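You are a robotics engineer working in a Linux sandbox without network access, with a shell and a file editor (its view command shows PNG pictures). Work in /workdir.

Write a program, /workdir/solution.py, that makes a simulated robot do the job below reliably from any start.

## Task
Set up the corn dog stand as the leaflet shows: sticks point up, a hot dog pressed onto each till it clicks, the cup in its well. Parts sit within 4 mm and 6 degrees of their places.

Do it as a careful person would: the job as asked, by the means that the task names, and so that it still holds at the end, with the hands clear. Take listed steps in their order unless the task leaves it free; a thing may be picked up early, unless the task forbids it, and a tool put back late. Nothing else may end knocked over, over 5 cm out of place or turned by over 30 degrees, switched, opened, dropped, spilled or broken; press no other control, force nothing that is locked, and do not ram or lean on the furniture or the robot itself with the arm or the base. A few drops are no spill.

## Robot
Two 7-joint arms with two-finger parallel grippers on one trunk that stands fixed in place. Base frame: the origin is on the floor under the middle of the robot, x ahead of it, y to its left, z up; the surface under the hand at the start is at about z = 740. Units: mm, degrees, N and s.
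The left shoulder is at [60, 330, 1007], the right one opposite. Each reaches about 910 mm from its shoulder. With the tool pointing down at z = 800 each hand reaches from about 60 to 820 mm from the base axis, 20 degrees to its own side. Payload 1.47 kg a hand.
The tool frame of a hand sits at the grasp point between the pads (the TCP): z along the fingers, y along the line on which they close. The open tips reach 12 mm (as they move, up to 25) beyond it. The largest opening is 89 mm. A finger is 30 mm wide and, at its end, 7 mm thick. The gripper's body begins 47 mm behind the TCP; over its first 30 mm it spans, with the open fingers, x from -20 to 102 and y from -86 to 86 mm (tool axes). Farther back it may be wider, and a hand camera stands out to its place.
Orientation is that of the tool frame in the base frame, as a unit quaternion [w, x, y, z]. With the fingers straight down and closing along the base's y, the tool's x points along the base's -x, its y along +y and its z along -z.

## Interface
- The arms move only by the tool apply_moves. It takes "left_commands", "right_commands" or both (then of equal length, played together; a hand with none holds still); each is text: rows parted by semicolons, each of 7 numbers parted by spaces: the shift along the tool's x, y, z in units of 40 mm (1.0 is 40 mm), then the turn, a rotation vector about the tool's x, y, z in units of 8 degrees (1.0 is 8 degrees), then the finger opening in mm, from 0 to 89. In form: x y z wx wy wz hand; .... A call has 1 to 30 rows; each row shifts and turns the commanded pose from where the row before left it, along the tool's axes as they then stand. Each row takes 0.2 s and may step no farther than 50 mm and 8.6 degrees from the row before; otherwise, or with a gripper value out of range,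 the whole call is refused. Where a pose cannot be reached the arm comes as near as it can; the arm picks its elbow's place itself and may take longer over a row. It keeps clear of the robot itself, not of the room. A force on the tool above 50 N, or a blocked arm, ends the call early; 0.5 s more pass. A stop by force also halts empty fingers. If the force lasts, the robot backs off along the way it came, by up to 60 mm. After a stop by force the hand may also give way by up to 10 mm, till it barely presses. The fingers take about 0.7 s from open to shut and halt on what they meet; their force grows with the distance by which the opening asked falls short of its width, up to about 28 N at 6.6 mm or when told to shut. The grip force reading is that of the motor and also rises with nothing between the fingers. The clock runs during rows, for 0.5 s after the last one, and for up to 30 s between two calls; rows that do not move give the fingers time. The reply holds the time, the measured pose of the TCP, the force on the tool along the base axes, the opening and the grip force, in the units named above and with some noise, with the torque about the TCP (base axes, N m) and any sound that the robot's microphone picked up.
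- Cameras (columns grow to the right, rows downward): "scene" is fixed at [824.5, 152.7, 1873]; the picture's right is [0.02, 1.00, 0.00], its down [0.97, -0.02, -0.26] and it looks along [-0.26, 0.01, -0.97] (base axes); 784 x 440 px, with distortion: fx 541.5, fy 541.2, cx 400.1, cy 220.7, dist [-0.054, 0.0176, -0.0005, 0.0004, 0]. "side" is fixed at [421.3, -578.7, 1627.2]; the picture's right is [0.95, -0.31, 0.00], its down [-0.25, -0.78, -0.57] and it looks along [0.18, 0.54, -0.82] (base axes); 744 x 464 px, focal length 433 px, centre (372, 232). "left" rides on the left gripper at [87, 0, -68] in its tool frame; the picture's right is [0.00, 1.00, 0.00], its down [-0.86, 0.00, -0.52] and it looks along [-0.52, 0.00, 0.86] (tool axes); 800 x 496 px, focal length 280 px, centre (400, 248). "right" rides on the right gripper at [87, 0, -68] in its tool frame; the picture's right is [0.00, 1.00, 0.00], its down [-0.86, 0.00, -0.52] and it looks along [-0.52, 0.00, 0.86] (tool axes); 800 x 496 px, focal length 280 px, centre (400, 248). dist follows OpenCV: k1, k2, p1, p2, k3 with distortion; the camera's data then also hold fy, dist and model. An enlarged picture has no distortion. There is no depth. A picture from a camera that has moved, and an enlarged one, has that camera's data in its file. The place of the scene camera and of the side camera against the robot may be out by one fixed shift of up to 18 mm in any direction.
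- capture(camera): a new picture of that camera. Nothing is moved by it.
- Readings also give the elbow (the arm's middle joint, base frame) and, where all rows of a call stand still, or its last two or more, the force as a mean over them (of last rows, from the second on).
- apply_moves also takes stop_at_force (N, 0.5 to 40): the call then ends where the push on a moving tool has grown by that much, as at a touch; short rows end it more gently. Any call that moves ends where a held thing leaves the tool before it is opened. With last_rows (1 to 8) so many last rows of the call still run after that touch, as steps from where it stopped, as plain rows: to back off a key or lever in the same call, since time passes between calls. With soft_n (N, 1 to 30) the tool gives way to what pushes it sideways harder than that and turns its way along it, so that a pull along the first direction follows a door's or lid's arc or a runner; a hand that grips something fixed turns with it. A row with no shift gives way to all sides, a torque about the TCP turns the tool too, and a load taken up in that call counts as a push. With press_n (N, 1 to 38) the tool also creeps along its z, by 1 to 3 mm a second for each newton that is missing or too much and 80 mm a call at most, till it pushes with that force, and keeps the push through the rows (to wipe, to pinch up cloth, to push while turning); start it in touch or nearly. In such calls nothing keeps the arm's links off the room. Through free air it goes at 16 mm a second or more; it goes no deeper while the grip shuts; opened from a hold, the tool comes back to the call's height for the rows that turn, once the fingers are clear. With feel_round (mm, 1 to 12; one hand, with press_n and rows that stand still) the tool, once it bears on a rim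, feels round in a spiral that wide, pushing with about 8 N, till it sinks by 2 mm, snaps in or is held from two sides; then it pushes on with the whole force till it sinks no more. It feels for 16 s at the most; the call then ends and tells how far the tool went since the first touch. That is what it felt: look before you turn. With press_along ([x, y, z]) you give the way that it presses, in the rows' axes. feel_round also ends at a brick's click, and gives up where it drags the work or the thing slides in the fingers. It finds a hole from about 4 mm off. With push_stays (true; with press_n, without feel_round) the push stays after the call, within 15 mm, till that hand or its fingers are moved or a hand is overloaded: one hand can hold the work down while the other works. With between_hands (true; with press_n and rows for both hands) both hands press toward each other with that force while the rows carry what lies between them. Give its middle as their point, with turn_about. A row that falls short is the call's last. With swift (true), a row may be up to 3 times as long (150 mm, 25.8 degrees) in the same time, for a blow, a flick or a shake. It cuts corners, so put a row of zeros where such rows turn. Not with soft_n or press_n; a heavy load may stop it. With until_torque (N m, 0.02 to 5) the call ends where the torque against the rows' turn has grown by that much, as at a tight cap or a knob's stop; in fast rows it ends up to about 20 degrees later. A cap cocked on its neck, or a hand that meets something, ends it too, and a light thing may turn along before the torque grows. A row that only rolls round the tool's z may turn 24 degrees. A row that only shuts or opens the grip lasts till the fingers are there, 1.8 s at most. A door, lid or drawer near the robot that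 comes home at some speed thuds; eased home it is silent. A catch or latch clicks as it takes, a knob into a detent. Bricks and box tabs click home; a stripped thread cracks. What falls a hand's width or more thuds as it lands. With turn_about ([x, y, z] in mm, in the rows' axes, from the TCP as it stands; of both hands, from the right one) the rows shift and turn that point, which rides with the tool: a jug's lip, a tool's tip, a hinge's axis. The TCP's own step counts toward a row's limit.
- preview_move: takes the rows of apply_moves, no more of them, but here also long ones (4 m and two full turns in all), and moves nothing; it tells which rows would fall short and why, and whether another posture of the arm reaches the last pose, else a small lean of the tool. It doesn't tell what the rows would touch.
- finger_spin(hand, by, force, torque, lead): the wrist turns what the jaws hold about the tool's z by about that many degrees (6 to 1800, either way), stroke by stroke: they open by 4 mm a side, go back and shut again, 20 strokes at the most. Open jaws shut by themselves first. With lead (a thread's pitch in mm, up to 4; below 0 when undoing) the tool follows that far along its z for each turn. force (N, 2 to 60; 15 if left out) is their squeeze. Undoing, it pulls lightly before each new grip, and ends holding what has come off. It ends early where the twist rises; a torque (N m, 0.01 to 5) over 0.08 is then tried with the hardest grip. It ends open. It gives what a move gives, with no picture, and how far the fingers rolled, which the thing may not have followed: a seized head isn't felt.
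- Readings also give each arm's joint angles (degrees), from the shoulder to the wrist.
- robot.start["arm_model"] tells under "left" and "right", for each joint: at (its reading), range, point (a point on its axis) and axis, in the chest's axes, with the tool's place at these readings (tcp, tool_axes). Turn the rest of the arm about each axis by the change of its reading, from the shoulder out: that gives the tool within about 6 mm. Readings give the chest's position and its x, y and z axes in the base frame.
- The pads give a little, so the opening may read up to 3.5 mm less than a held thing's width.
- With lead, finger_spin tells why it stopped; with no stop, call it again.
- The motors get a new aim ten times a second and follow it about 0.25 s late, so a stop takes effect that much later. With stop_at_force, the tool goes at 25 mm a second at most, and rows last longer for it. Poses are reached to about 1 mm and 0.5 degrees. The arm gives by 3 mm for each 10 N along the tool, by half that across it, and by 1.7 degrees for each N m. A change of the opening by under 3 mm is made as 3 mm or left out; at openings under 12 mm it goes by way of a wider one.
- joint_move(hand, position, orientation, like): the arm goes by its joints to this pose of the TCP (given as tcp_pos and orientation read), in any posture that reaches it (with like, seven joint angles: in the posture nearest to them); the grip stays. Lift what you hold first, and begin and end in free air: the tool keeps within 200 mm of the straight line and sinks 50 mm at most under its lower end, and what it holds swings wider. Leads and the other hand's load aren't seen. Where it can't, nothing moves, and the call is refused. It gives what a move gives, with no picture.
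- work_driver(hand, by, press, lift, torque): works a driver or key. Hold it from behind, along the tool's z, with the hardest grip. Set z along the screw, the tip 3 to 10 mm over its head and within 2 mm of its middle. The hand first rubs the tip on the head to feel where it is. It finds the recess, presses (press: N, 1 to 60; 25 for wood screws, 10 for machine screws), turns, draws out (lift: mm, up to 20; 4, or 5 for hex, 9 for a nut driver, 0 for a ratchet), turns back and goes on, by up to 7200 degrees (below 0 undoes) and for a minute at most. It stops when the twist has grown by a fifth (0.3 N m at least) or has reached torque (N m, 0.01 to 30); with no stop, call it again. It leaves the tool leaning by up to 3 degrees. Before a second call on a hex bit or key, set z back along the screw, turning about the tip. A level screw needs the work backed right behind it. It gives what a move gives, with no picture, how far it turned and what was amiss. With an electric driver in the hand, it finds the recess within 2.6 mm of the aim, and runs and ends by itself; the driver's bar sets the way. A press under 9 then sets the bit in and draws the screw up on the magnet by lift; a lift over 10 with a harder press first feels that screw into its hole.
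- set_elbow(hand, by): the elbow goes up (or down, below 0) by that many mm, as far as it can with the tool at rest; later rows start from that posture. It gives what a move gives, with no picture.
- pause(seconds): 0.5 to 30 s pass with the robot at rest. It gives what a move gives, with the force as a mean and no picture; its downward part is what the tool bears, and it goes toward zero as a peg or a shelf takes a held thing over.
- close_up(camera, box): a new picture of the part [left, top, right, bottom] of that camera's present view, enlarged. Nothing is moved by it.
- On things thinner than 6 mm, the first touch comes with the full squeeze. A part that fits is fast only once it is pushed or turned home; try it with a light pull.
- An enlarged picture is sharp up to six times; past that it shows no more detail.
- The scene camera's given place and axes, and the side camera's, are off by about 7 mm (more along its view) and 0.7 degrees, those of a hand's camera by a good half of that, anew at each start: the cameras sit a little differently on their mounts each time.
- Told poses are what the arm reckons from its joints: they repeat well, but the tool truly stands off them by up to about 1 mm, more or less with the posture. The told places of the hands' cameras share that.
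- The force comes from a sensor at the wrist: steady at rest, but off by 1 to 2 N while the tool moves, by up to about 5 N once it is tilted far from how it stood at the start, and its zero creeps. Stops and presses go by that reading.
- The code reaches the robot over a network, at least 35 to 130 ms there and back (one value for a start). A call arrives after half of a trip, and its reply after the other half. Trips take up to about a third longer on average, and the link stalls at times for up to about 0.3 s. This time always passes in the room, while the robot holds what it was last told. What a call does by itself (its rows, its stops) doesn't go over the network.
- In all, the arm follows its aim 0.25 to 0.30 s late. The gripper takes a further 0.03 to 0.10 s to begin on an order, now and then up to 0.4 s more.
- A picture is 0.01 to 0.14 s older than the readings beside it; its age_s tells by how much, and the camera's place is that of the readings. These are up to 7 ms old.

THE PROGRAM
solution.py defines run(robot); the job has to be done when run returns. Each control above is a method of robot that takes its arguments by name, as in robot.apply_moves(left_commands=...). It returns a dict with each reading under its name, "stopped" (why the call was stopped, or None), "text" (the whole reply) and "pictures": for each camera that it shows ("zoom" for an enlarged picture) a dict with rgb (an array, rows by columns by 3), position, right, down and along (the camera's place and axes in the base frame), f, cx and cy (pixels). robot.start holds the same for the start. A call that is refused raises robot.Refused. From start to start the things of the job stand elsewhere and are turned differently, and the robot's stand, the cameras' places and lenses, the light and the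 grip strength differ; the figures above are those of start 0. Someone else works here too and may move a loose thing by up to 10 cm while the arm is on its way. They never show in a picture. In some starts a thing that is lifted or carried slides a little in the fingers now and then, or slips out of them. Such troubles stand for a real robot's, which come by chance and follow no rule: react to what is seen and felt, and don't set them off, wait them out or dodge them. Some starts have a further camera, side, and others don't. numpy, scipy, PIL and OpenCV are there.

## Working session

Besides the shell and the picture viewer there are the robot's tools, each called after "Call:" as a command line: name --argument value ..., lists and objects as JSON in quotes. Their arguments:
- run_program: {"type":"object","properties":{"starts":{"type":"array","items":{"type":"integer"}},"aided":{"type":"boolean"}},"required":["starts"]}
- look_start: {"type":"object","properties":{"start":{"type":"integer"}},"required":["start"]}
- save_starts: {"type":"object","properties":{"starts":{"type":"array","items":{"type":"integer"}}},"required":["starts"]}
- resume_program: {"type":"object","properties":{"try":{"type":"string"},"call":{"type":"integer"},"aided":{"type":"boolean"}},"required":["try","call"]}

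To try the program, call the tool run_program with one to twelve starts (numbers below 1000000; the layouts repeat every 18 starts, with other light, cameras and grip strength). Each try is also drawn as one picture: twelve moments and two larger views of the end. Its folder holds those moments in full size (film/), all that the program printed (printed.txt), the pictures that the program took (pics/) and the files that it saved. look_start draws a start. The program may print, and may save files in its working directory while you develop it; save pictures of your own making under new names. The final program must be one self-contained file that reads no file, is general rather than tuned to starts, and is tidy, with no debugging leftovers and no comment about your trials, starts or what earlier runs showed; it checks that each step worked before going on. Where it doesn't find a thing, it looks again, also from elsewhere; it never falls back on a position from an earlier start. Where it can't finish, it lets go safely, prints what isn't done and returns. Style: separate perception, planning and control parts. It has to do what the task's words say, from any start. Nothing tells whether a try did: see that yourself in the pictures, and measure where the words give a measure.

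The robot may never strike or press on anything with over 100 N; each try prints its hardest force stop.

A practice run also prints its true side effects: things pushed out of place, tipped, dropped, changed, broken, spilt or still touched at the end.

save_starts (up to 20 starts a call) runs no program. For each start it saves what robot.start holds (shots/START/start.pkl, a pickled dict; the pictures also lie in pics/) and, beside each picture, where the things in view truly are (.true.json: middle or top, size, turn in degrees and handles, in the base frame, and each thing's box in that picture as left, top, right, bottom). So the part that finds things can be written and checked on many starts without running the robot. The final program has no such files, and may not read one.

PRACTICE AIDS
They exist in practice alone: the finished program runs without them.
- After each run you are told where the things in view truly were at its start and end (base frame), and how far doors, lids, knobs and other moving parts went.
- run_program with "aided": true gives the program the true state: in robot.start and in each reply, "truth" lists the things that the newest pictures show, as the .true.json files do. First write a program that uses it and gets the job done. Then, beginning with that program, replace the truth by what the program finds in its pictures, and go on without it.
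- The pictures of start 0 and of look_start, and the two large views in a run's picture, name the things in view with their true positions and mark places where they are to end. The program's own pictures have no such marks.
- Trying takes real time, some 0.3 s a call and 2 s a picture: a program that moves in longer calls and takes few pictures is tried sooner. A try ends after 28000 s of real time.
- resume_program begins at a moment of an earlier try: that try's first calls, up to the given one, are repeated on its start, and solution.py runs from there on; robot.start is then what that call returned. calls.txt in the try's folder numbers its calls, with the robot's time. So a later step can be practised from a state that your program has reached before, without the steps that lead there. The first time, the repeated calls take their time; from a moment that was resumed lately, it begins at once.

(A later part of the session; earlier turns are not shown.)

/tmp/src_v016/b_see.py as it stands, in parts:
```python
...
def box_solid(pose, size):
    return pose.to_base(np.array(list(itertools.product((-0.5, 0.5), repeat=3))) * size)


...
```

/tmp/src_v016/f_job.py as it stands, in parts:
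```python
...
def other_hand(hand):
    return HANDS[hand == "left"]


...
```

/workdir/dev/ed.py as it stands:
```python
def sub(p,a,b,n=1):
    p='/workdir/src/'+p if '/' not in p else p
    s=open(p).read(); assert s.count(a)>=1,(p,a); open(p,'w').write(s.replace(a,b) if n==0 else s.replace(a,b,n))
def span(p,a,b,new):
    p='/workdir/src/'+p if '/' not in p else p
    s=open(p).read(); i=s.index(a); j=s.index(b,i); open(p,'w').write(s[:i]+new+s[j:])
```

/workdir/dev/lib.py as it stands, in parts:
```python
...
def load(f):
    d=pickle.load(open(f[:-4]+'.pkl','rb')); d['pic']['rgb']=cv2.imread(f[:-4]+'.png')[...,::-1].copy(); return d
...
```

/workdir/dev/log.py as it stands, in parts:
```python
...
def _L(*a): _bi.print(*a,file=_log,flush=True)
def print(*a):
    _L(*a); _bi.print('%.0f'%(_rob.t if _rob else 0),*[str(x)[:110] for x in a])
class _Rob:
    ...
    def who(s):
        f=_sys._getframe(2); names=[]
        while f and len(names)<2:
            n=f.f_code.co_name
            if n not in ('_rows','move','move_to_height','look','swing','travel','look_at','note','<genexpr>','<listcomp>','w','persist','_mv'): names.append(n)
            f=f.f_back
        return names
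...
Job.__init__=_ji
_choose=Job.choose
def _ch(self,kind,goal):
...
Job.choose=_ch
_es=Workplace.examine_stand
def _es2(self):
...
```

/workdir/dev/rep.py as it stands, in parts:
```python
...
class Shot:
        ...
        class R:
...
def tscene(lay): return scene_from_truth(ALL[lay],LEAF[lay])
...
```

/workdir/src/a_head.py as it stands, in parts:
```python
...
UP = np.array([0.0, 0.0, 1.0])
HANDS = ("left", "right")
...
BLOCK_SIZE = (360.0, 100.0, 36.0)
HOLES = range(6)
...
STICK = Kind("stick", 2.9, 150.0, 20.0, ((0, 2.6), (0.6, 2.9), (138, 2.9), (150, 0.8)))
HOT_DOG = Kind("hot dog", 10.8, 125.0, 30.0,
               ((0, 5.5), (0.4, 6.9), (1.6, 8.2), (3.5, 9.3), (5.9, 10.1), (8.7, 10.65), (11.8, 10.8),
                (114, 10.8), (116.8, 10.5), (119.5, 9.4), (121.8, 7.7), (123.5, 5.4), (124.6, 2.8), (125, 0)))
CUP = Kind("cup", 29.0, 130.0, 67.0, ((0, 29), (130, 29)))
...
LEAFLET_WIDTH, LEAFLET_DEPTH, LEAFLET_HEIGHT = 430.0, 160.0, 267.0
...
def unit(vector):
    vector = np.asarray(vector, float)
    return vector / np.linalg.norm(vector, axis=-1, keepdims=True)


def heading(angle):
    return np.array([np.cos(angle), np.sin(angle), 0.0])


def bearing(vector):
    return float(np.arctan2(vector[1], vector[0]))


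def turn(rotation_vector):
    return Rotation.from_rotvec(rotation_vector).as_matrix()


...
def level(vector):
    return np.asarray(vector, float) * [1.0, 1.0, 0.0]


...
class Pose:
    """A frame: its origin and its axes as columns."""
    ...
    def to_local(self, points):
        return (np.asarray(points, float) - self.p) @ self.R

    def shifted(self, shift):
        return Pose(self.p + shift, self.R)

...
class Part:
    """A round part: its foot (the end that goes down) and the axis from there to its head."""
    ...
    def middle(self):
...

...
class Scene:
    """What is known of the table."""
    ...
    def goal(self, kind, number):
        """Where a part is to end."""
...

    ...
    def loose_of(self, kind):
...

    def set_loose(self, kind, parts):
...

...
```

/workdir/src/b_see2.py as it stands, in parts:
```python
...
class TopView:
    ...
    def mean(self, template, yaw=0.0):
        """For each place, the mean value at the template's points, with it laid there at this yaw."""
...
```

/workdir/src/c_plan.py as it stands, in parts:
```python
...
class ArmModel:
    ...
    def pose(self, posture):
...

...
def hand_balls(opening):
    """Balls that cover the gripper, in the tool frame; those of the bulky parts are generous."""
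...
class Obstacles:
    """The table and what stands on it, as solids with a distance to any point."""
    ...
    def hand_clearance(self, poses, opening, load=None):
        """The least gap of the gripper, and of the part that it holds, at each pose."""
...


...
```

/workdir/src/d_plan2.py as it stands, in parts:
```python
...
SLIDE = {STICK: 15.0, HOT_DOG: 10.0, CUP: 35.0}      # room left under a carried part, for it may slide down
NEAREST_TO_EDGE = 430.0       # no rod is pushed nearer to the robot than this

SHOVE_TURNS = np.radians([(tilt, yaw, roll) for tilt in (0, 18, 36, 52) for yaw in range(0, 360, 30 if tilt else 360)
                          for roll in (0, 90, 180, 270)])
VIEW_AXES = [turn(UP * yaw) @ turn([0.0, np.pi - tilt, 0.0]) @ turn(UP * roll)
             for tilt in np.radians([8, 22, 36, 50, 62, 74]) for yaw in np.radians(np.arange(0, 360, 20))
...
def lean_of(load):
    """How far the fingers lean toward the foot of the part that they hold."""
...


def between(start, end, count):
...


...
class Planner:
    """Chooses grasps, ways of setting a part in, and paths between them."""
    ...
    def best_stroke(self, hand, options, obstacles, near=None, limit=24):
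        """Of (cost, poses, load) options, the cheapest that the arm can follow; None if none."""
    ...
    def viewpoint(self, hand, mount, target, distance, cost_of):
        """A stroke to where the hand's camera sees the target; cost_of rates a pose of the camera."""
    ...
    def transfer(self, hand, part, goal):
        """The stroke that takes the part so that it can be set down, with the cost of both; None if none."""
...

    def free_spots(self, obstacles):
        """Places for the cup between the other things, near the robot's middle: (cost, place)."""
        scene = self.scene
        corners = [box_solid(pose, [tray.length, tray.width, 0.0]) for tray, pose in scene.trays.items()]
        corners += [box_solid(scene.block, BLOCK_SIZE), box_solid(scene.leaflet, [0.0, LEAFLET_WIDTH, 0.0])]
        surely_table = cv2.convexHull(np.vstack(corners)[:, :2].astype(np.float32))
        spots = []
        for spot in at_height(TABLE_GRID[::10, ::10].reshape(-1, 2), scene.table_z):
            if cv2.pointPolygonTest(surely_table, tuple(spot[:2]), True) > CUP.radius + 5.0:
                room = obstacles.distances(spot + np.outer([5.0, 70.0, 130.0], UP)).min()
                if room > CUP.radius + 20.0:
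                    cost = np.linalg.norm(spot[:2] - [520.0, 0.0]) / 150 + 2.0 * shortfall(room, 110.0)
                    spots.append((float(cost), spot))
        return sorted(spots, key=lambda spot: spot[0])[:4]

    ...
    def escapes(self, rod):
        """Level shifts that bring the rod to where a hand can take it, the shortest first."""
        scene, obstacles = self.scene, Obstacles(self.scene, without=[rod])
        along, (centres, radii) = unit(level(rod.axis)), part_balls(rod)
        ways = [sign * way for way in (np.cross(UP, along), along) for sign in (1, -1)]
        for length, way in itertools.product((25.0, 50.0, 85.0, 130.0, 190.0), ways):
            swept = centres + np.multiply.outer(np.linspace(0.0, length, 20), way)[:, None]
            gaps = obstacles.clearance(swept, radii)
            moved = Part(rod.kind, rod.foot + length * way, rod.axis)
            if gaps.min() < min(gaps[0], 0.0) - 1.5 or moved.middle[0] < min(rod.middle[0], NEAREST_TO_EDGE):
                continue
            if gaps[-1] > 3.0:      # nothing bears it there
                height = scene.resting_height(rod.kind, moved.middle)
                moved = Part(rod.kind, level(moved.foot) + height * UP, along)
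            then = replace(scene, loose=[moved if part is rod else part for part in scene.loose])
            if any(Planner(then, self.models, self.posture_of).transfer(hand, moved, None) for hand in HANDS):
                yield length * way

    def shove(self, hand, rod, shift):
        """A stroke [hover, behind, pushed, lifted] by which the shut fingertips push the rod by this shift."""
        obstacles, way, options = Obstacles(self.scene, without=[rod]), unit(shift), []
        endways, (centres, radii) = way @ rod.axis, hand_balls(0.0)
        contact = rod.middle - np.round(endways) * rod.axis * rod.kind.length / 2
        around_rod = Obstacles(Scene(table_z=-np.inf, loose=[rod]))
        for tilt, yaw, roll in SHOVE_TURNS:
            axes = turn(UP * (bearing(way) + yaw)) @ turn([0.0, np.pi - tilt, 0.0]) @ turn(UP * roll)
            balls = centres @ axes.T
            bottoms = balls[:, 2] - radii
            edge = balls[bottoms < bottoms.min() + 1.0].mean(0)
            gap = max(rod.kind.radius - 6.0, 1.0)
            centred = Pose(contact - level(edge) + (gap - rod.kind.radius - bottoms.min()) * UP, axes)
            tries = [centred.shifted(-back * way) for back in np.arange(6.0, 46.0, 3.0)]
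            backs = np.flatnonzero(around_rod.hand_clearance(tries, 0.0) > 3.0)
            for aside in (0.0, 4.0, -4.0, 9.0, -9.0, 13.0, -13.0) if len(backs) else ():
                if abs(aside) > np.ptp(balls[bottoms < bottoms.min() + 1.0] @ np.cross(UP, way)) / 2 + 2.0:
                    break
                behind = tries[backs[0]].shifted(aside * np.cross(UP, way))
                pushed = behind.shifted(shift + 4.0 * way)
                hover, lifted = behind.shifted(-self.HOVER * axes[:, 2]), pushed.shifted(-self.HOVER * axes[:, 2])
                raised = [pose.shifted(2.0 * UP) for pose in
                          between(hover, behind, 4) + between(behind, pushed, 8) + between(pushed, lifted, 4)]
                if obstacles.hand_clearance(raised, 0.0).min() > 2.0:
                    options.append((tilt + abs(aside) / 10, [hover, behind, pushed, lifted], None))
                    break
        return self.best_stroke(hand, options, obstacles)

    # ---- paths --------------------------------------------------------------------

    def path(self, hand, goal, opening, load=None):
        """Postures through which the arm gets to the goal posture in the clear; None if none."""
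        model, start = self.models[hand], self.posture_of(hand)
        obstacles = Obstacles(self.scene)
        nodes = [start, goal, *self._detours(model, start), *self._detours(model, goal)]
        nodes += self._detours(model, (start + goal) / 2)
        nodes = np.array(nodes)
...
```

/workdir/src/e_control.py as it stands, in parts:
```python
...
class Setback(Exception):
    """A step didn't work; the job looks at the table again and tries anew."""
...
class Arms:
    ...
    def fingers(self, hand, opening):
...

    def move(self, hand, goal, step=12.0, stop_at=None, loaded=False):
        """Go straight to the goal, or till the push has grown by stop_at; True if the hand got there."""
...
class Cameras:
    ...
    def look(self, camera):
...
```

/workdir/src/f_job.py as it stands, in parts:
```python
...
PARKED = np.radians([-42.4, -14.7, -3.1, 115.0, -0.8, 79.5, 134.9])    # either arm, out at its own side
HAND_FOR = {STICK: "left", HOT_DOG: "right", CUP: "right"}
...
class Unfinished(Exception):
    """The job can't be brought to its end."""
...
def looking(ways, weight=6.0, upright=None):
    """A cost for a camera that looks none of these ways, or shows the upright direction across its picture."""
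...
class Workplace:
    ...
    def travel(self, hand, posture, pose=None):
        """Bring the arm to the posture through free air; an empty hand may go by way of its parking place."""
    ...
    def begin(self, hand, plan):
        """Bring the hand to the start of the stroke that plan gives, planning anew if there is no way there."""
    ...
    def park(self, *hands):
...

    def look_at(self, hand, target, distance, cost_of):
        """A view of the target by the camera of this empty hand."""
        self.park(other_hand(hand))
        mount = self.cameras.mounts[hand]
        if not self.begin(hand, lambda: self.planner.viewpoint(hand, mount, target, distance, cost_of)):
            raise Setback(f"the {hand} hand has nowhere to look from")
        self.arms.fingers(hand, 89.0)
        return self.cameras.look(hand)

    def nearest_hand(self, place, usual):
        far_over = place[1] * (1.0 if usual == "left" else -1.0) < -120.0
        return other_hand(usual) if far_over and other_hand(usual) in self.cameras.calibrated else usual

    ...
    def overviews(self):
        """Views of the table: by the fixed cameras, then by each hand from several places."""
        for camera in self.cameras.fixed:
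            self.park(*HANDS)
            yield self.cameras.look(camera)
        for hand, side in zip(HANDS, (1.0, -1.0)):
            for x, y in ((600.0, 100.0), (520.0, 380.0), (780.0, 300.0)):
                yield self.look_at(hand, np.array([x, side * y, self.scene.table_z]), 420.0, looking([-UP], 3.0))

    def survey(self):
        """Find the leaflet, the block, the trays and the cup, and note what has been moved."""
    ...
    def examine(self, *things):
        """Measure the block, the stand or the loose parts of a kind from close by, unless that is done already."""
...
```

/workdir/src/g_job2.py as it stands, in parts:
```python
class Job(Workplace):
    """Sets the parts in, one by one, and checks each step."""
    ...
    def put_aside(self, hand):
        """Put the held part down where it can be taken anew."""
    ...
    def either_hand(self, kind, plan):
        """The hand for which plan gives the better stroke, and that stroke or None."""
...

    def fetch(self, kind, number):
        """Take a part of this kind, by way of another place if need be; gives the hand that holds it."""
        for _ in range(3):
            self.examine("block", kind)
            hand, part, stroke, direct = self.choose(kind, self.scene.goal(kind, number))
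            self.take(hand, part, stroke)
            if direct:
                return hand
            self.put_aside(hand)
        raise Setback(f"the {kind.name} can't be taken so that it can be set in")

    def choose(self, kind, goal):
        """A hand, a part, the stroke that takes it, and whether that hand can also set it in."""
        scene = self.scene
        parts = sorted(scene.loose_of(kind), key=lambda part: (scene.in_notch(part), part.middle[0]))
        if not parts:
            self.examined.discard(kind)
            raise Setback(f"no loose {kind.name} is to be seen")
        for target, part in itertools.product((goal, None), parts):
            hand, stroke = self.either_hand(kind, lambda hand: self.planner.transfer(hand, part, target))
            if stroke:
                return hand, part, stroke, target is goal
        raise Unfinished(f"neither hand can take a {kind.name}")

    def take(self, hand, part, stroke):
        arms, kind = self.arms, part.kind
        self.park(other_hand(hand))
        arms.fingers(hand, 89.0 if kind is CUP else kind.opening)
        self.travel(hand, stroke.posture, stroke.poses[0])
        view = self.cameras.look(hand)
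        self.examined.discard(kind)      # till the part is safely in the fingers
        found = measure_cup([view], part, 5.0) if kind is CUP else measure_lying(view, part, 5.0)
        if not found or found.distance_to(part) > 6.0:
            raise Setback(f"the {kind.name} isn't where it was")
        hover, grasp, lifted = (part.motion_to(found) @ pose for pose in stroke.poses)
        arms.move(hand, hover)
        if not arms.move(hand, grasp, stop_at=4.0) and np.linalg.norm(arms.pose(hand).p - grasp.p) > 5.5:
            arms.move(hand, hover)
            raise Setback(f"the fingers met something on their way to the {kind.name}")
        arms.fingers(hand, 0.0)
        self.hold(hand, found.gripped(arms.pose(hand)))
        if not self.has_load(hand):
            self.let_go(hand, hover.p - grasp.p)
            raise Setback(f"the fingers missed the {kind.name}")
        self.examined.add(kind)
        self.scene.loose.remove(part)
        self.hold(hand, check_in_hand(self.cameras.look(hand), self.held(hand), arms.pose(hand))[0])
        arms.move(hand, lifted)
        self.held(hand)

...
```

```bash
cd /workdir && cat > /tmp/e.py <<'E'
exec(open('/workdir/dev/ed.py').read())
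span('d_plan2.py','\nSHOVE_TURNS =','VIEW_AXES =','''SHOVE_TURNS = np.radians([(tilt, yaw, roll) for tilt in (0, 5, 10, 18, 36, 52)
                          for yaw in range(0, 360, 45 if tilt else 360) for roll in (0, 90, 180, 270)])
''')
sub('d_plan2.py','(25.0, 50.0, 85.0, 130.0, 190.0)','(25.0, 50.0, 85.0, 130.0, 190.0, 260.0)')
span('d_plan2.py','    def shove(self','    # ---- paths','''    def shove(self, hand, rod, shift):
        """A stroke [hover, behind, pushed, lifted] by which the shut fingertips push the rod by this shift."""
        obstacles, around_rod = Obstacles(self.scene, without=[rod]), Obstacles(Scene(-np.inf, loose=[rod]))
        way, (centres, radii), radius, options = unit(shift), hand_balls(0.0), rod.kind.radius, []
        contact = rod.middle - np.round(way @ rod.axis) * rod.axis * rod.kind.length / 2
        sideways, tips_z = np.cross(UP, way), contact[2] - min(radius - 1.0, 6.0)
        for tilt, yaw, roll in SHOVE_TURNS:
            axes = turn(UP * (bearing(way) + yaw)) @ turn([0.0, np.pi - tilt, 0.0]) @ turn(UP * roll)
            bottoms = centres @ axes[2] - radii
            edge = centres[bottoms < bottoms.min() + 0.8 * radius] @ axes.T
            centred = Pose(level(contact - edge.mean(0)) + (tips_z - bottoms.min()) * UP, axes)
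            half = np.ptp(edge @ sideways) / 2 + 2.0
            for aside in half * np.array([0.0, 0.5, -0.5, 0.8, -0.8, 1.0, -1.0]):
                tries = [centred.shifted(aside * sideways - back * way) for back in np.arange(6.0, 46.0, 3.0)]
                behind = tries[np.argmax(around_rod.hand_clearance(tries, 0.0) > 3.0)]
                pushed = behind.shifted(shift + 4.0 * way)
                hover, lifted = behind.shifted(-self.HOVER * axes[:, 2]), pushed.shifted(-self.HOVER * axes[:, 2])
                course = between(hover, behind, 4) + between(behind, pushed, 8) + between(pushed, lifted, 4)
                if (behind is not tries[0]
                        and obstacles.hand_clearance([pose.shifted(2.0 * UP) for pose in course], 0.0).min() > 1.2):
                    options.append((tilt + abs(aside / half) + 2.0 / half, [hover, behind, pushed, lifted], None))
                    break
        return self.best_stroke(hand, options, obstacles)

''')
sub('d_plan2.py','np.arange(6.0, 46.0, 3.0)','np.arange(0.0, 46.0, 3.0)')
span('g_job2.py','    def fetch(self','    def take(self','''    def fetch(self, kind, number):
        """Take a part of this kind, first moving it to a better place if need be; gives the hand that holds it."""
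        for _ in range(6):
            self.examine("block", kind)
            if hand := self.take_or_move(kind, self.scene.goal(kind, number)):
                return hand
        raise Setback(f"the {kind.name} can't be taken so that it can be set in")

    def take_or_move(self, kind, goal):
        """Take a part so that it can be set in, and give the hand; or only move it to where that is easier."""
        parts = sorted(self.scene.loose_of(kind), key=lambda part: part.middle[0])
        if not parts:
            self.examined.discard(kind)
            raise Setback(f"no loose {kind.name} is to be seen")
        for in_notch in (False, True):      # strays first, while the stand leaves the most room
            group = [part for part in parts if self.scene.in_notch(part) == in_notch]
            for target, part in itertools.product((goal, None), group):
                hand, stroke = self.either_hand(kind, lambda hand: self.planner.transfer(hand, part, target))
                if stroke:
                    self.take(hand, part, stroke)
                    return hand if target else self.put_aside(hand)
            if kind is not CUP and any(map(self.dislodge, group)):
                return None
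        raise Unfinished(f"neither hand can take a {kind.name}")

    def dislodge(self, rod):
        """Push a rod that can't be taken where it lies toward a place where it can; False if there is no way to."""
        for shift in self.planner.escapes(rod):
            hand, stroke = self.either_hand(rod.kind, lambda hand: self.planner.shove(hand, rod, shift))
            if stroke:
                self.shove(hand, rod, stroke)
                return True
        return False

    def shove(self, hand, rod, stroke):
        arms, (hover, behind, pushed, lifted) = self.arms, stroke.poses
        self.park(other_hand(hand))
        arms.fingers(hand, 0.0)
        self.travel(hand, stroke.posture, hover)
        self.examined -= {rod.kind, "block"}
        feel = Planner.TOUCH_DOWN * UP * (rod.kind is STICK)
        if not (arms.move(hand, behind.shifted(6.0 * UP), stop_at=4.0)
                and arms.move(hand, behind.shifted(-feel), 1.0, stop_at=3.0)):
            behind = behind.shifted((arms.pose(hand).p[2] + 1.0 - behind.p[2]) * UP)
            arms.move(hand, behind, loaded=True)
        arms.move(hand, pushed.shifted((behind.p[2] - pushed.p[2]) * UP), 5.0, stop_at=4.0)
        arms.move(hand, arms.pose(hand).shifted(lifted.p - pushed.p))

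''')
sub('f_job.py','''        for hand, side in zip(HANDS, (1.0, -1.0)):
            for x, y in ((600.0, 100.0), (520.0, 380.0), (780.0, 300.0)):
                yield self.look_at(hand, np.array([x, side * y, self.scene.table_z]), 420.0, looking([-UP], 3.0))
''','''        for hand, side in zip(HANDS, (1.0, -1.0)):
            for x, y in ((600.0, 100.0), (520.0, 380.0), (780.0, 300.0)):
                if self.face(hand, np.array([x, side * y, self.scene.table_z]), 420.0, looking([-UP], 3.0)):
                    yield self.cameras.look(hand)
''')
span('f_job.py','    def look_at(self','    def nearest_hand','''    def face(self, hand, target, distance, cost_of):
        """Turn the camera of this empty hand on the target; False if there is nowhere to look from."""
        self.park(other_hand(hand))
        mount = self.cameras.mounts[hand]
        stroke = self.begin(hand, lambda: self.planner.viewpoint(hand, mount, target, distance, cost_of))
        self.arms.fingers(hand, 89.0 if stroke else self.arms.opening[hand])
        return stroke is not None

    def look_at(self, hand, target, distance, cost_of):
        if not self.face(hand, target, distance, cost_of):
            raise Setback(f"the {hand} hand has nowhere to look from")
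        return self.cameras.look(hand)

''')
span('/workdir/dev/log.py','_choose=Job.choose','_es=Workplace','''_take=Job.take
def _tk(self,hand,part,stroke):
    _L('== TAKE',part.kind.name,hand,part.middle,'cost %.1f'%stroke.cost,'lean %.0f'%np.degrees(lean_of(stroke.load)),'foot',stroke.load.foot); return _take(self,hand,part,stroke)
Job.take=_tk
_shove=Job.shove
def _sv(self,hand,rod,stroke):
    print('SHOVE',rod.kind.name,hand,rod.middle,stroke.poses[2].p-stroke.poses[1].p,stroke.poses[1].R[:,2]*100); return _shove(self,hand,rod,stroke)
Job.shove=_sv
''')
sub('/workdir/dev/log.py',"'look_at',","'look_at','face','begin',")
sub('/workdir/dev/brief.sh','Setback\\|','Setback\\|SHOVE\\|DROP\\|')
E
python /tmp/e.py; (OMP_NUM_THREADS=1 timeout 550 python /tmp/ps.py 1 22 > /tmp/o1 &  OMP_NUM_THREADS=1 timeout 550 python /tmp/ps.py 2 22 > /tmp/o2; wait); cat /tmp/o1 /tmp/o2 | grep "NONE\|SHOVE"
```

```text
top 14 stick [567.1 -33.1 778.9] -91: x x x x x x x x x x NONE 38s
wall 8 stick [568.9  -3.2 742.9] -93: x x x x x x NONE 28s
wall 17 hot dog [ 381.6 -250.9  750.8] -98: NONE 13s
top 13 hot dog [536.2 135.5 786.8] -112: x x x x x x x x x x x x x x NONE 38s
wall 15 stick [587.9  75.7 742.9] 66: x x x x x x x NONE 28s
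top 15 stick [ 589.9 -122.8  778.9] 71: x x x x NONE 46s
top 4 hot dog [565.6 131.8 786.8] 6: x x x x x x x x x x NONE 44s
wall 17 hot dog [ 515.3 -187.3  750.8] -98: x x NONE 23s
wall 2 stick [ 518.7 -140.9  742.9] 1: x x x NONE 21s
wall 2 stick [ 476.2 -140.8  742.9] 1: x x x NONE 19s
wall 12 hot dog [548.2  10.4 750.8] 54: x x x x x x x NONE 32s
wall 9 hot dog [491.2 -59.5 750.8] 33: x x x x NONE 32s
wall 15 stick [ 616.2 -131.1  742.9] 66: x NONE 29s
wall 5 hot dog [489.   29.6 750.8] 173: x x x x NONE 21s
top 7 stick [664.9  68.8 778.9] -9: x x x x x NONE 33s
top 16 stick [591.4 -32.5 778.9] 93: x x x x x x x x x NONE 37s
wall 12 stick [575.5  63.1 742.9] 54: x x x x x x NONE 26s
wall 4 hot dog [796.2  47.4 750.8] 2: NONE 18s
wall 14 hot dog [ 533.7 -205.   750.8] -89: x x x x x NONE 28s
top 0 stick [645.1  62.8 778.9] -6: x x x x x x x NONE 32s
wall 14 hot dog [ 656.7 -104.9  750.8] -89: x x x x x NONE 35s
wall 11 hot dog [451.8 -17.5 750.8] 71: x x NONE 15s
wall 4 stick [609.9 158.  742.9] 2: x x x x x NONE 21s
wall 7 hot dog [517.8   1.1 750.8] -4: x x x x x x x NONE 51s
wall 13 stick [ 445.3 -103.3  742.9] -105: x NONE 14s
wall 5 stick [535.  142.1 742.9] 173: x x x x NONE 22s
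```

```bash
cd /workdir && cat > /tmp/e.py <<'E'
exec(open('/workdir/dev/ed.py').read())
sub('d_plan2.py','''        obstacles, around_rod = Obstacles(self.scene, without=[rod]), Obstacles(Scene(-np.inf, loose=[rod]))
''','''        obstacles = Obstacles(self.scene, without=[rod])
        around_rod = Obstacles(Scene(table_z=self.scene.table_z - 50.0, loose=[rod]))
''')
E
python /tmp/e.py; (OMP_NUM_THREADS=1 timeout 550 python /tmp/ps.py 1 22 > /tmp/o1 &  OMP_NUM_THREADS=1 timeout 550 python /tmp/ps.py 2 22 > /tmp/o2; wait); cat /tmp/o1 /tmp/o2 | grep "NONE\|SHOVE"
```

```text
top 14 stick [567.1 -33.1 778.9] -91: SHOVE l [-25.    0.3  -0. ] 2.4 8s
wall 8 stick [568.9  -3.2 742.9] -93: x x x SHOVE l [ -4.4 -84.9   0. ] 1.4 44s
wall 17 hot dog [ 381.6 -250.9  750.8] -98: NONE 13s
top 13 hot dog [536.2 135.5 786.8] -112: x SHOVE l [ 9.4 23.2 -0. ] 1.2 22s
wall 15 stick [587.9  75.7 742.9] 66: x x x SHOVE l [34.6 77.7  0. ] 1.1 41s
top 15 stick [ 589.9 -122.8  778.9] 71: SHOVE r [-27.3 -80.5  -0. ] 1.4 32s
top 4 hot dog [565.6 131.8 786.8] 6: x x SHOVE l [-49.7  -5.5  -0. ] 1.0 34s
wall 17 hot dog [ 515.3 -187.3  750.8] -98: x x NONE 36s
wall 2 stick [ 518.7 -140.9  742.9] 1: x x x NONE 44s
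wall 2 stick [ 476.2 -140.8  742.9] 1: x x x NONE 40s
wall 12 hot dog [548.2  10.4 750.8] 54: x x x x x SHOVE r [111.7 153.7   0. ] 3.2 63s
wall 9 hot dog [491.2 -59.5 750.8] 33: x x SHOVE l [-41.9 -27.2  -0. ] 0.8 36s
wall 15 stick [ 616.2 -131.1  742.9] 66: SHOVE r [105.8 237.5   0. ] 2.4 33s
wall 5 hot dog [489.   29.6 750.8] 173: x x x x NONE 43s
top 7 stick [664.9  68.8 778.9] -9: SHOVE l [ 4.  24.7 -0. ] 1.2 8s
top 16 stick [591.4 -32.5 778.9] 93: SHOVE l [-49.9  -2.5   0. ] 2.4 14s
wall 12 stick [575.5  63.1 742.9] 54: x x SHOVE l [50.  68.8  0. ] 1.4 32s
wall 4 hot dog [796.2  47.4 750.8] 2: NONE 17s
wall 14 hot dog [ 533.7 -205.   750.8] -89: x x SHOVE l [  0.9 -50.    0. ] 1.2 29s
top 0 stick [645.1  62.8 778.9] -6: x SHOVE l [-49.7   5.5  -0. ] 2.4 22s
wall 14 hot dog [ 656.7 -104.9  750.8] -89: x x x x x NONE 72s
wall 11 hot dog [451.8 -17.5 750.8] 71: SHOVE l [ 42.3 122.9   0. ] 0.8 13s
wall 4 stick [609.9 158.  742.9] 2: x x x x SHOVE l [-129.9   -4.5   -0. ] 1.4 48s
wall 7 hot dog [517.8   1.1 750.8] -4: x x x SHOVE l [-84.8   5.9  -0. ] 1.3 54s
wall 13 stick [ 445.3 -103.3  742.9] -105: SHOVE l [ -6.5 -24.1   0. ] 1.2 7s
wall 5 stick [535.  142.1 742.9] 173: x x x x NONE 53s
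```

```bash
cd /workdir && cat > /tmp/t.py <<'E'
__name__='x'
exec(open('/tmp/ps.py').read())
def dbg(lay,K,mid,yaw,placed):
    sc=tscene(lay); Q={h:PARKED for h in HANDS}; pl=Planner(sc,M,Q.get)
    H=HAND_FOR[K]; sh=M[H].points[0]; order=sorted(HOLES,key=lambda n:-np.linalg.norm(sc.goal(K,n).foot-sh))
    if K is HOT_DOG: sc.set_loose(STICK,[]); sc.stand={(STICK,k):sc.goal(STICK,k) for k in HOLES}
    for n in order[:placed]: sc.stand[K,n]=sc.goal(K,n)
    yaw=bearing(sc.block.R[:,0])
    part=Part(K,np.array(mid,float)-K.length/2*heading(yaw),heading(yaw)); sc.set_loose(K,[part])
    print(lay,K.name,'in block',sc.block.to_local(part.middle),'trays',[(sc.block.to_local(p.p)[:2],round(np.degrees(bearing(p.R[:,0])-yaw))) for p in sc.trays.values()],'cup',[sc.block.to_local(c.foot)[:2] for c in sc.loose_of(CUP)],'leaf',sc.block.to_local(sc.leaflet.p)[:2])
    bs=pl.best_stroke
    for sh in list(pl.escapes(part)):
        n=[]
        pl.best_stroke=lambda h,o,ob,*a:(n.append(len(o)),bs(h,o,ob,*a))[1]
        r=[pl.shove(h,part,sh) is not None for h in HANDS]; pl.best_stroke=bs
        print('  ',sh@sc.block.R,n,r)
dbg(2,STICK,[518.7,-140.9,742.9],0,5); dbg(5,STICK,[535,142.1,742.9],0,5); dbg(14,HOT_DOG,[656.7,-104.9,750.8],0,3); dbg(5,HOT_DOG,[489,29.6,750.8],0,3)
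E
OMP_NUM_THREADS=1 python /tmp/t.py
```

```text
2 stick in block [-13.3 -54.7 -33.1] trays [(array([ -2.7, 330.9]), -1), (array([ -60.1, -265.5]), -2)] cup [array([ 170.3, -211. ])] leaf [220.1  90.2]
   [ -0. -25.   0.] [0, 0] [False, False]
   [ -0. -50.   0.] [0, 0] [False, False]
   [ -0. -85.   0.] [0, 0] [False, False]
5 stick in block [ 18.9 -55.2 -33.1] trays [(array([  18. , -269.8]), -164), (array([-12.1, 339.6]), -196)] cup [array([-98.9, 149.1])] leaf [-224.4   26.8]
   [ -0. -25.   0.] [0, 0] [False, False]
   [ -0. -50.   0.] [0, 0] [False, False]
   [ -0. -85.   0.] [0, 0] [False, False]
   [   0. -130.    0.] [0, 0] [False, False]
14 hot dog in block [  2.   63.7 -25.2] trays [(array([-279.3,  156.4]), 93), (array([315. ,   9.5]), 84)] cup [array([126.6, 261.8])] leaf [ -5.7 301.1]
   [ 0. 25.  0.] [0, 0] [False, False]
   [ 0. 50.  0.] [0, 0] [False, False]
   [ 0. 85.  0.] [0, 0] [False, False]
   [  0. 130.   0.] [0, 0] [False, False]
   [  0. 190.   0.] [0, 0] [False, False]
5 hot dog in block [ 50.8  62.1 -25.2] trays [(array([  18. , -269.8]), -164), (array([-12.1, 339.6]), -196)] cup [array([-98.9, 149.1])] leaf [-224.4   26.8]
   [ 0. 25.  0.] [0, 0] [False, False]
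   [ 0. 50.  0.] [0, 0] [False, False]
   [ 0. 85.  0.] [0, 0] [False, False]
   [ -0. 130.   0.] [0, 0] [False, False]
```

```bash
cd /workdir && cat > /tmp/e.py <<'E'
exec(open('/workdir/dev/ed.py').read())
sub('d_plan2.py','NEAREST_TO_EDGE = 430.0       # no rod is pushed nearer to the robot than this\n','')
sub('d_plan2.py','''    def free_spots(self, obstacles):
        """Places for the cup between the other things, near the robot's middle: (cost, place)."""
        scene = self.scene
        corners = [box_solid(pose, [tray.length, tray.width, 0.0]) for tray, pose in scene.trays.items()]
        corners += [box_solid(scene.block, BLOCK_SIZE), box_solid(scene.leaflet, [0.0, LEAFLET_WIDTH, 0.0])]
        surely_table = cv2.convexHull(np.vstack(corners)[:, :2].astype(np.float32))
        spots = []
''','''    def surely_table(self):
        """The outline round the things on the table."""
        scene = self.scene
        corners = [box_solid(pose, [tray.length, tray.width, 0.0]) for tray, pose in scene.trays.items()]
        corners += [box_solid(scene.block, BLOCK_SIZE), box_solid(scene.leaflet, [0.0, LEAFLET_WIDTH, 0.0])]
        return cv2.convexHull(np.vstack(corners)[:, :2].astype(np.float32))

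    def free_spots(self, obstacles):
        """Places for the cup between the other things, near the robot's middle: (cost, place)."""
        scene, surely_table, spots = self.scene, self.surely_table(), []
''')
sub('d_plan2.py','''        for length, way in itertools.product((25.0''','''        nearest = min(rod.middle[0], self.surely_table()[:, 0, 0].min() + 15.0)      # to the table's edge
        for length, way in itertools.product((25.0''')
sub('d_plan2.py','moved.middle[0] < min(rod.middle[0], NEAREST_TO_EDGE)','moved.middle[0] < nearest')
sub('d_plan2.py','(25.0, 50.0, 85.0, 130.0, 190.0, 260.0)','(25.0, 50.0, 85.0, 120.0, 155.0, 200.0, 260.0)')
E
python /tmp/e.py; OMP_NUM_THREADS=1 python /tmp/t.py | grep -v "0, 0\] \[False"; ./build.sh dev/log.py dev/drop.py
```

```text
2 stick in block [-13.3 -54.7 -33.1] trays [(array([ -2.7, 330.9]), -1), (array([ -60.1, -265.5]), -2)] cup [array([ 170.3, -211. ])] leaf [220.1  90.2]
   [-155.    0.    0.] [20, 20] [True, True]
5 stick in block [ 18.9 -55.2 -33.1] trays [(array([  18. , -269.8]), -164), (array([-12.1, 339.6]), -196)] cup [array([-98.9, 149.1])] leaf [-224.4   26.8]
   [120.  -0.   0.] [25, 25] [True, True]
   [155.  -0.   0.] [26, 26] [True, True]
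14 hot dog in block [  2.   63.7 -25.2] trays [(array([-279.3,  156.4]), 93), (array([315. ,   9.5]), 84)] cup [array([126.6, 261.8])] leaf [ -5.7 301.1]
   [155.  -0.   0.] [54, 54] [False, True]
5 hot dog in block [ 50.8  62.1 -25.2] trays [(array([  18. , -269.8]), -164), (array([-12.1, 339.6]), -196)] cup [array([-98.9, 149.1])] leaf [-224.4   26.8]
2534 solution.py
```

Call:
run_program --starts '[50,51,52,53,54,55]' --aided true

```text
start 50: the program ran to its end; ended at 686 s after 358 calls; force stops 0; side effects: frank is still touched; picture: runs/018_start50/film.png
truly, at the start (base frame, mm): skewer block middle [593.0, -104.0, 758.0], turned -89.0 degrees; pointed stick middle [637.0, 171.0, 761.0], turned -176.0 degrees; pointed stick middle [680.0, 174.0, 761.0], turned -176.0 degrees; pointed stick middle [723.0, 177.0, 761.0], turned -176.0 degrees; pointed stick middle [766.0, 179.0, 761.0], turned -176.0 degrees; pointed stick middle [809.0, 182.0, 761.0], turned -176.0 degrees; pointed stick middle [852.0, 185.0, 761.0], turned -176.0 degrees; dipping cup middle [857.0, -226.0, 805.0], turned -169.0 degrees; hot dog middle [501.0, -409.0, 760.0], turned 177.0 degrees; hot dog middle [544.0, -413.0, 760.0], turned 177.0 degrees; hot dog middle [587.0, -417.0, 760.0], turned 177.0 degrees; hot dog middle [629.0, -421.0, 760.0], turned 177.0 degrees; hot dog middle [672.0, -425.0, 760.0], turned 177.0 degrees; hot dog middle [715.0, -428.0, 760.0], turned 177.0 degrees; ribbed board middle [608.0, -419.0, 750.0], turned -95.0 degrees
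truly, at the end (base frame, mm): skewer block middle [593.0, -104.0, 758.0], turned -89.0 degrees; pointed stick middle [595.0, -179.0, 821.0], turned -88.0 degrees; pointed stick middle [594.0, -133.0, 821.0], turned -98.0 degrees; pointed stick middle [592.0, -87.0, 821.0], turned -41.0 degrees; pointed stick middle [591.0, -41.0, 821.0], turned -64.0 degrees; pointed stick middle [591.0, 7.0, 821.0], turned 153.0 degrees; pointed stick middle [588.0, 50.0, 821.0], turned -133.0 degrees; dipping cup middle [857.0, -226.0, 805.0], turned -169.0 degrees; hot dog middle [586.0, 48.0, 895.0], turned 3.0 degrees; hot dog middle [592.0, 9.0, 895.0], turned 11.0 degrees; hot dog middle [602.0, -111.0, 847.0], turned 90.0 degrees; hot dog middle [629.0, -421.0, 760.0], turned 177.0 degrees; hot dog middle [672.0, -425.0, 760.0], turned 177.0 degrees; hot dog middle [715.0, -428.0, 760.0], turned 177.0 degrees; ribbed board middle [608.0, -419.0, 750.0], turned -95.0 degrees; stick rest middle [745.0, 178.0, 751.0], turned -86.0 degrees
128 Setback: the stick isn't in the fingers.
145 stand [] 0
375 Setback: the stick isn't in the fingers.
391 stand [] 4
618 Setback: the hot dog isn't in the fingers.
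686 Not finished: there is no place to put the hot dog down. Not set in: 0 stick(s), 4 hot dog(s), 1 cup(s); not p
686 The hands couldn't be drawn clear: there is no place to put the hot dog down.

start 51: the program ran to its end; ended at 680 s after 370 calls; force stops 0; side effects: frank is still touched; picture: runs/018_start51/film.png
truly, at the start (base frame, mm): skewer block middle [616.0, 3.0, 758.0], turned 66.0 degrees; pointed stick middle [550.0, 336.0, 761.0], turned 175.0 degrees; pointed stick middle [593.0, 332.0, 761.0], turned 175.0 degrees; pointed stick middle [635.0, 328.0, 761.0], turned 175.0 degrees; pointed stick middle [678.0, 324.0, 761.0], turned 175.0 degrees; pointed stick middle [721.0, 320.0, 761.0], turned 175.0 degrees; pointed stick middle [764.0, 316.0, 761.0], turned 175.0 degrees; dipping cup middle [805.0, 73.0, 805.0], turned -142.0 degrees; hot dog middle [587.0, -412.0, 760.0], turned -147.0 degrees; hot dog middle [624.0, -390.0, 760.0], turned -147.0 degrees; hot dog middle [661.0, -368.0, 760.0], turned -147.0 degrees; hot dog middle [698.0, -346.0, 760.0], turned -147.0 degrees; hot dog middle [735.0, -324.0, 760.0], turned -147.0 degrees; hot dog middle [772.0, -303.0, 760.0], turned -147.0 degrees; ribbed board middle [680.0, -357.0, 750.0], turned -60.0 degrees
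truly, at the end (base frame, mm): skewer block middle [616.0, 3.0, 758.0], turned 66.0 degrees; pointed stick middle [552.0, -138.0, 821.0], turned -95.0 degrees; pointed stick middle [572.0, -96.0, 821.0], turned -95.0 degrees; pointed stick middle [590.0, -54.0, 821.0], turned -104.0 degrees; pointed stick middle [610.0, -12.0, 821.0], turned 85.0 degrees; pointed stick middle [628.0, 30.0, 821.0], turned -99.0 degrees; pointed stick middle [647.0, 71.0, 821.0], turned -92.0 degrees; dipping cup middle [805.0, 73.0, 805.0], turned -142.0 degrees; hot dog middle [596.0, 51.0, 846.0], turned -135.0 degrees; hot dog middle [624.0, -390.0, 760.0], turned -147.0 degrees; hot dog middle [661.0, -368.0, 760.0], turned -147.0 degrees; hot dog middle [698.0, -346.0, 760.0], turned -147.0 degrees; hot dog middle [735.0, -324.0, 760.0], turned -147.0 degrees; hot dog middle [772.0, -303.0, 760.0], turned -147.0 degrees; stick rest middle [655.0, 326.0, 751.0], turned -95.0 degrees; ribbed board middle [680.0, -357.0, 750.0], turned -60.0 degrees
216 Setback: the stick isn't in the fingers.
230 stand [] 3
401 Setback: the hot dog isn't in the fingers.
493 Setback: the hot dog isn't in the fingers.
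561 SHOVE hot dog left [647.7  55.4 786.8] [-53.7  -5.6   0. ] [  8.1 -78.4 -61.6]
680 Not finished: there is no place to put the hot dog down. Not set in: 0 stick(s), 6 hot dog(s), 1 cup(s); not p
680 The hands couldn't be drawn clear: there is no place to put the hot dog down.

start 52: the program ran to its end; ended at 1286 s after 729 calls; force stops 0; side effects: none; picture: runs/018_start52/film.png
truly, at the start (base frame, mm): skewer block middle [604.0, 85.0, 758.0], turned 88.0 degrees; pointed stick middle [466.0, 363.0, 761.0], turned -162.0 degrees; pointed stick middle [507.0, 376.0, 761.0], turned -162.0 degrees; pointed stick middle [548.0, 389.0, 761.0], turned -162.0 degrees; pointed stick middle [589.0, 402.0, 761.0], turned -162.0 degrees; pointed stick middle [630.0, 415.0, 761.0], turned -162.0 degrees; pointed stick middle [671.0, 427.0, 761.0], turned -162.0 degrees; dipping cup middle [712.0, 91.0, 805.0], turned -176.0 degrees; hot dog middle [426.0, -186.0, 760.0], turned 175.0 degrees; hot dog middle [468.0, -191.0, 760.0], turned 175.0 degrees; hot dog middle [511.0, -196.0, 760.0], turned 175.0 degrees; hot dog middle [554.0, -202.0, 760.0], turned 175.0 degrees; hot dog middle [596.0, -207.0, 760.0], turned 175.0 degrees; hot dog middle [639.0, -212.0, 760.0], turned 175.0 degrees; ribbed board middle [532.0, -199.0, 750.0], turned -97.0 degrees; stick rest middle [568.0, 395.0, 751.0], turned -73.0 degrees
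truly, at the end (base frame, mm): skewer block middle [604.0, 85.0, 758.0], turned 88.0 degrees; pointed stick middle [600.0, -70.0, 821.0], turned -36.0 degrees; pointed stick middle [600.0, -24.0, 821.0], turned -89.0 degrees; pointed stick middle [604.0, 24.0, 821.0], turned -84.0 degrees; pointed stick middle [603.0, 68.0, 821.0], turned -93.0 degrees; pointed stick middle [607.0, 115.0, 821.0], turned -102.0 degrees; pointed stick middle [608.0, 161.0, 821.0], turned -106.0 degrees; dipping cup middle [712.0, 91.0, 805.0], turned -176.0 degrees; hot dog middle [610.0, 163.0, 895.0], turned 52.0 degrees; hot dog middle [609.0, 117.0, 895.0], turned 58.0 degrees; hot dog middle [601.0, 68.0, 895.0], turned -8.0 degrees; hot dog middle [504.0, 35.0, 802.0], turned 8.0 degrees; hot dog middle [605.0, 26.0, 895.0], turned 8.0 degrees; hot dog middle [598.0, -23.0, 895.0], turned 48.0 degrees; muffin middle [425.0, -780.0, 756.0], turned -40.0 degrees; muffin middle [510.0, -770.0, 756.0], turned 10.0 degrees
105 Setback: the left arm was stopped on its way (stopped (left hand): the held thing left the tool; the commanded
224 Setback: the stick isn't in the fingers.
240 stand [] 0
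526 Setback: the hot dog isn't in the fingers.
634 Setback: the hot dog isn't in the fingers.
818 Setback: no loose hot dog is to be seen.
924 Setback: no loose hot dog is to be seen.
1000 Setback: no loose hot dog is to be seen.
1089 Setback: no loose hot dog is to be seen.
1179 Setback: no loose hot dog is to be seen.
1282 Setback: no loose hot dog is to be seen.
1282 Not finished: a step failed again and again. Not set in: 0 stick(s), 1 hot dog(s), 1 cup(s); not pressed home:

start 53: the program ran to its end; ended at 853 s after 498 calls; force stops 0; side effects: none; picture: runs/018_start53/film.png
truly, at the start (base frame, mm): skewer block middle [463.0, -120.0, 758.0], turned -98.0 degrees; pointed stick middle [434.0, 214.0, 761.0], turned -179.0 degrees; pointed stick middle [477.0, 214.0, 761.0], turned -179.0 degrees; pointed stick middle [520.0, 214.0, 761.0], turned -179.0 degrees; pointed stick middle [563.0, 215.0, 761.0], turned -179.0 degrees; pointed stick middle [606.0, 215.0, 761.0], turned -179.0 degrees; pointed stick middle [649.0, 216.0, 761.0], turned -179.0 degrees; dipping cup middle [591.0, -187.0, 805.0], turned -31.0 degrees; hot dog middle [437.0, -395.0, 760.0], turned -178.0 degrees; hot dog middle [480.0, -395.0, 760.0], turned -178.0 degrees; hot dog middle [523.0, -395.0, 760.0], turned -178.0 degrees; hot dog middle [566.0, -395.0, 760.0], turned -178.0 degrees; hot dog middle [609.0, -395.0, 760.0], turned -178.0 degrees; hot dog middle [652.0, -395.0, 760.0], turned -178.0 degrees; ribbed board middle [545.0, -395.0, 750.0], turned -90.0 degrees; stick rest middle [541.0, 215.0, 751.0], turned -89.0 degrees
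truly, at the end (base frame, mm): skewer block middle [463.0, -120.0, 758.0], turned -98.0 degrees; pointed stick middle [455.0, -195.0, 821.0], turned -115.0 degrees; pointed stick middle [458.0, -147.0, 821.0], turned -120.0 degrees; pointed stick middle [466.0, -101.0, 821.0], turned -118.0 degrees; pointed stick middle [471.0, -56.0, 821.0], turned -128.0 degrees; pointed stick middle [475.0, -12.0, 821.0], turned -129.0 degrees; pointed stick middle [484.0, 35.0, 821.0], turned -134.0 degrees; dipping cup middle [445.0, -257.0, 817.0], turned -64.0 degrees; hot dog middle [485.0, 38.0, 895.0], turned 3.0 degrees; hot dog middle [473.0, -12.0, 895.0], turned 2.0 degrees; hot dog middle [470.0, -54.0, 895.0], turned 105.0 degrees; hot dog middle [467.0, -99.0, 895.0], turned 123.0 degrees; hot dog middle [457.0, -145.0, 895.0], turned 132.0 degrees; hot dog middle [457.0, -194.0, 895.0], turned 132.0 degrees; ribbed board middle [545.0, -395.0, 750.0], turned -90.0 degrees
108 Setback: the stick isn't in the fingers.
122 stand [] 0
212 Setback: the stick isn't in the fingers.
227 stand [] 0
467 Setback: the hot dog isn't in the fingers.
485 stand [] 6
553 Setback: the hot dog isn't in the fingers.
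848 stand [4.4 5.  4.7 4.7 4.  3.9] 13
848 The stand is set up.

start 54: the program ran to its end; ended at 852 s after 485 calls; force stops 0; side effects: none; picture: runs/018_start54/film.png
truly, at the start (base frame, mm): skewer block middle [615.0, 90.0, 758.0], turned -15.0 degrees; pointed stick middle [577.0, 349.0, 761.0], turned 170.0 degrees; pointed stick middle [619.0, 342.0, 761.0], turned 170.0 degrees; pointed stick middle [661.0, 334.0, 761.0], turned 170.0 degrees; pointed stick middle [703.0, 326.0, 761.0], turned 170.0 degrees; pointed stick middle [746.0, 318.0, 761.0], turned 170.0 degrees; pointed stick middle [788.0, 310.0, 761.0], turned 170.0 degrees; dipping cup middle [485.0, -142.0, 805.0], turned 123.0 degrees; hot dog middle [466.0, -344.0, 760.0], turned -165.0 degrees; hot dog middle [508.0, -334.0, 760.0], turned -165.0 degrees; hot dog middle [550.0, -325.0, 760.0], turned -165.0 degrees; hot dog middle [592.0, -315.0, 760.0], turned -165.0 degrees; hot dog middle [633.0, -306.0, 760.0], turned -165.0 degrees; hot dog middle [675.0, -296.0, 760.0], turned -165.0 degrees; ribbed board middle [571.0, -320.0, 750.0], turned -77.0 degrees
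truly, at the end (base frame, mm): skewer block middle [615.0, 90.0, 758.0], turned -15.0 degrees; pointed stick middle [687.0, 71.0, 821.0], turned -76.0 degrees; pointed stick middle [645.0, 83.0, 821.0], turned -81.0 degrees; pointed stick middle [600.0, 96.0, 821.0], turned -84.0 degrees; pointed stick middle [555.0, 109.0, 821.0], turned -86.0 degrees; pointed stick middle [512.0, 121.0, 821.0], turned -101.0 degrees; pointed stick middle [466.0, 132.0, 821.0], turned -98.0 degrees; dipping cup middle [748.0, 55.0, 817.0], turned -103.0 degrees; hot dog middle [687.0, 73.0, 895.0], turned 14.0 degrees; hot dog middle [647.0, 85.0, 895.0], turned 26.0 degrees; hot dog middle [601.0, 98.0, 895.0], turned -32.0 degrees; hot dog middle [557.0, 111.0, 895.0], turned 24.0 degrees; hot dog middle [514.0, 122.0, 895.0], turned 26.0 degrees; hot dog middle [466.0, 133.0, 895.0], turned 42.0 degrees; muffin middle [475.0, -830.0, 756.0], turned -40.0 degrees; muffin middle [560.0, -820.0, 756.0], turned 10.0 degrees
120 Setback: the stick isn't in the fingers.
133 stand [] 0
500 Setback: the hot dog isn't in the fingers.
670 Setback: the hot dog isn't in the fingers.
846 stand [2.8 5.  4.9 4.9 5.  3.3] 13
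846 The stand is set up.

start 55: the program ran to its end; ended at 697 s after 356 calls; force stops 0; side effects: none; picture: runs/018_start55/film.png
truly, at the start (base frame, mm): skewer block middle [721.0, 38.0, 758.0], turned -73.0 degrees; pointed stick middle [593.0, 342.0, 761.0], turned 178.0 degrees; pointed stick middle [636.0, 340.0, 761.0], turned 178.0 degrees; pointed stick middle [679.0, 339.0, 761.0], turned 178.0 degrees; pointed stick middle [722.0, 337.0, 761.0], turned 178.0 degrees; pointed stick middle [765.0, 336.0, 761.0], turned 178.0 degrees; pointed stick middle [808.0, 334.0, 761.0], turned 178.0 degrees; dipping cup middle [511.0, -111.0, 805.0], turned -170.0 degrees; hot dog middle [573.0, -246.0, 760.0], turned -176.0 degrees; hot dog middle [616.0, -245.0, 760.0], turned -176.0 degrees; hot dog middle [659.0, -244.0, 760.0], turned -176.0 degrees; hot dog middle [702.0, -243.0, 760.0], turned -176.0 degrees; hot dog middle [745.0, -242.0, 760.0], turned -176.0 degrees; hot dog middle [788.0, -241.0, 760.0], turned -176.0 degrees; muffin middle [525.0, -830.0, 756.0], turned -40.0 degrees; muffin middle [610.0, -820.0, 756.0], turned 10.0 degrees
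truly, at the end (base frame, mm): skewer block middle [721.0, 38.0, 758.0], turned -73.0 degrees; pointed stick middle [742.0, -35.0, 821.0], turned -74.0 degrees; pointed stick middle [731.0, 12.0, 821.0], turned -79.0 degrees; pointed stick middle [718.0, 55.0, 821.0], turned 73.0 degrees; pointed stick middle [702.0, 97.0, 821.0], turned -85.0 degrees; pointed stick middle [691.0, 141.0, 821.0], turned -81.0 degrees; pointed stick middle [678.0, 187.0, 821.0], turned -106.0 degrees; dipping cup middle [511.0, -111.0, 805.0], turned -170.0 degrees; hot dog middle [680.0, 188.0, 895.0], turned 25.0 degrees; hot dog middle [798.0, 122.0, 750.0], turned 52.0 degrees; hot dog middle [693.0, 139.0, 895.0], turned 17.0 degrees; hot dog middle [700.0, 94.0, 895.0], turned 16.0 degrees; hot dog middle [721.0, 56.0, 895.0], turned 16.0 degrees; hot dog middle [732.0, 14.0, 895.0], turned 54.0 degrees; muffin middle [525.0, -830.0, 756.0], turned -40.0 degrees
160 Setback: the stick isn't in the fingers.
176 stand [] 2
372 Setback: the hot dog isn't in the fingers.
446 Setback: the hot dog isn't in the fingers.
697 Not finished: neither hand can take a hot dog. Not set in: 0 stick(s), 1 hot dog(s), 1 cup(s); not pressed hom
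```

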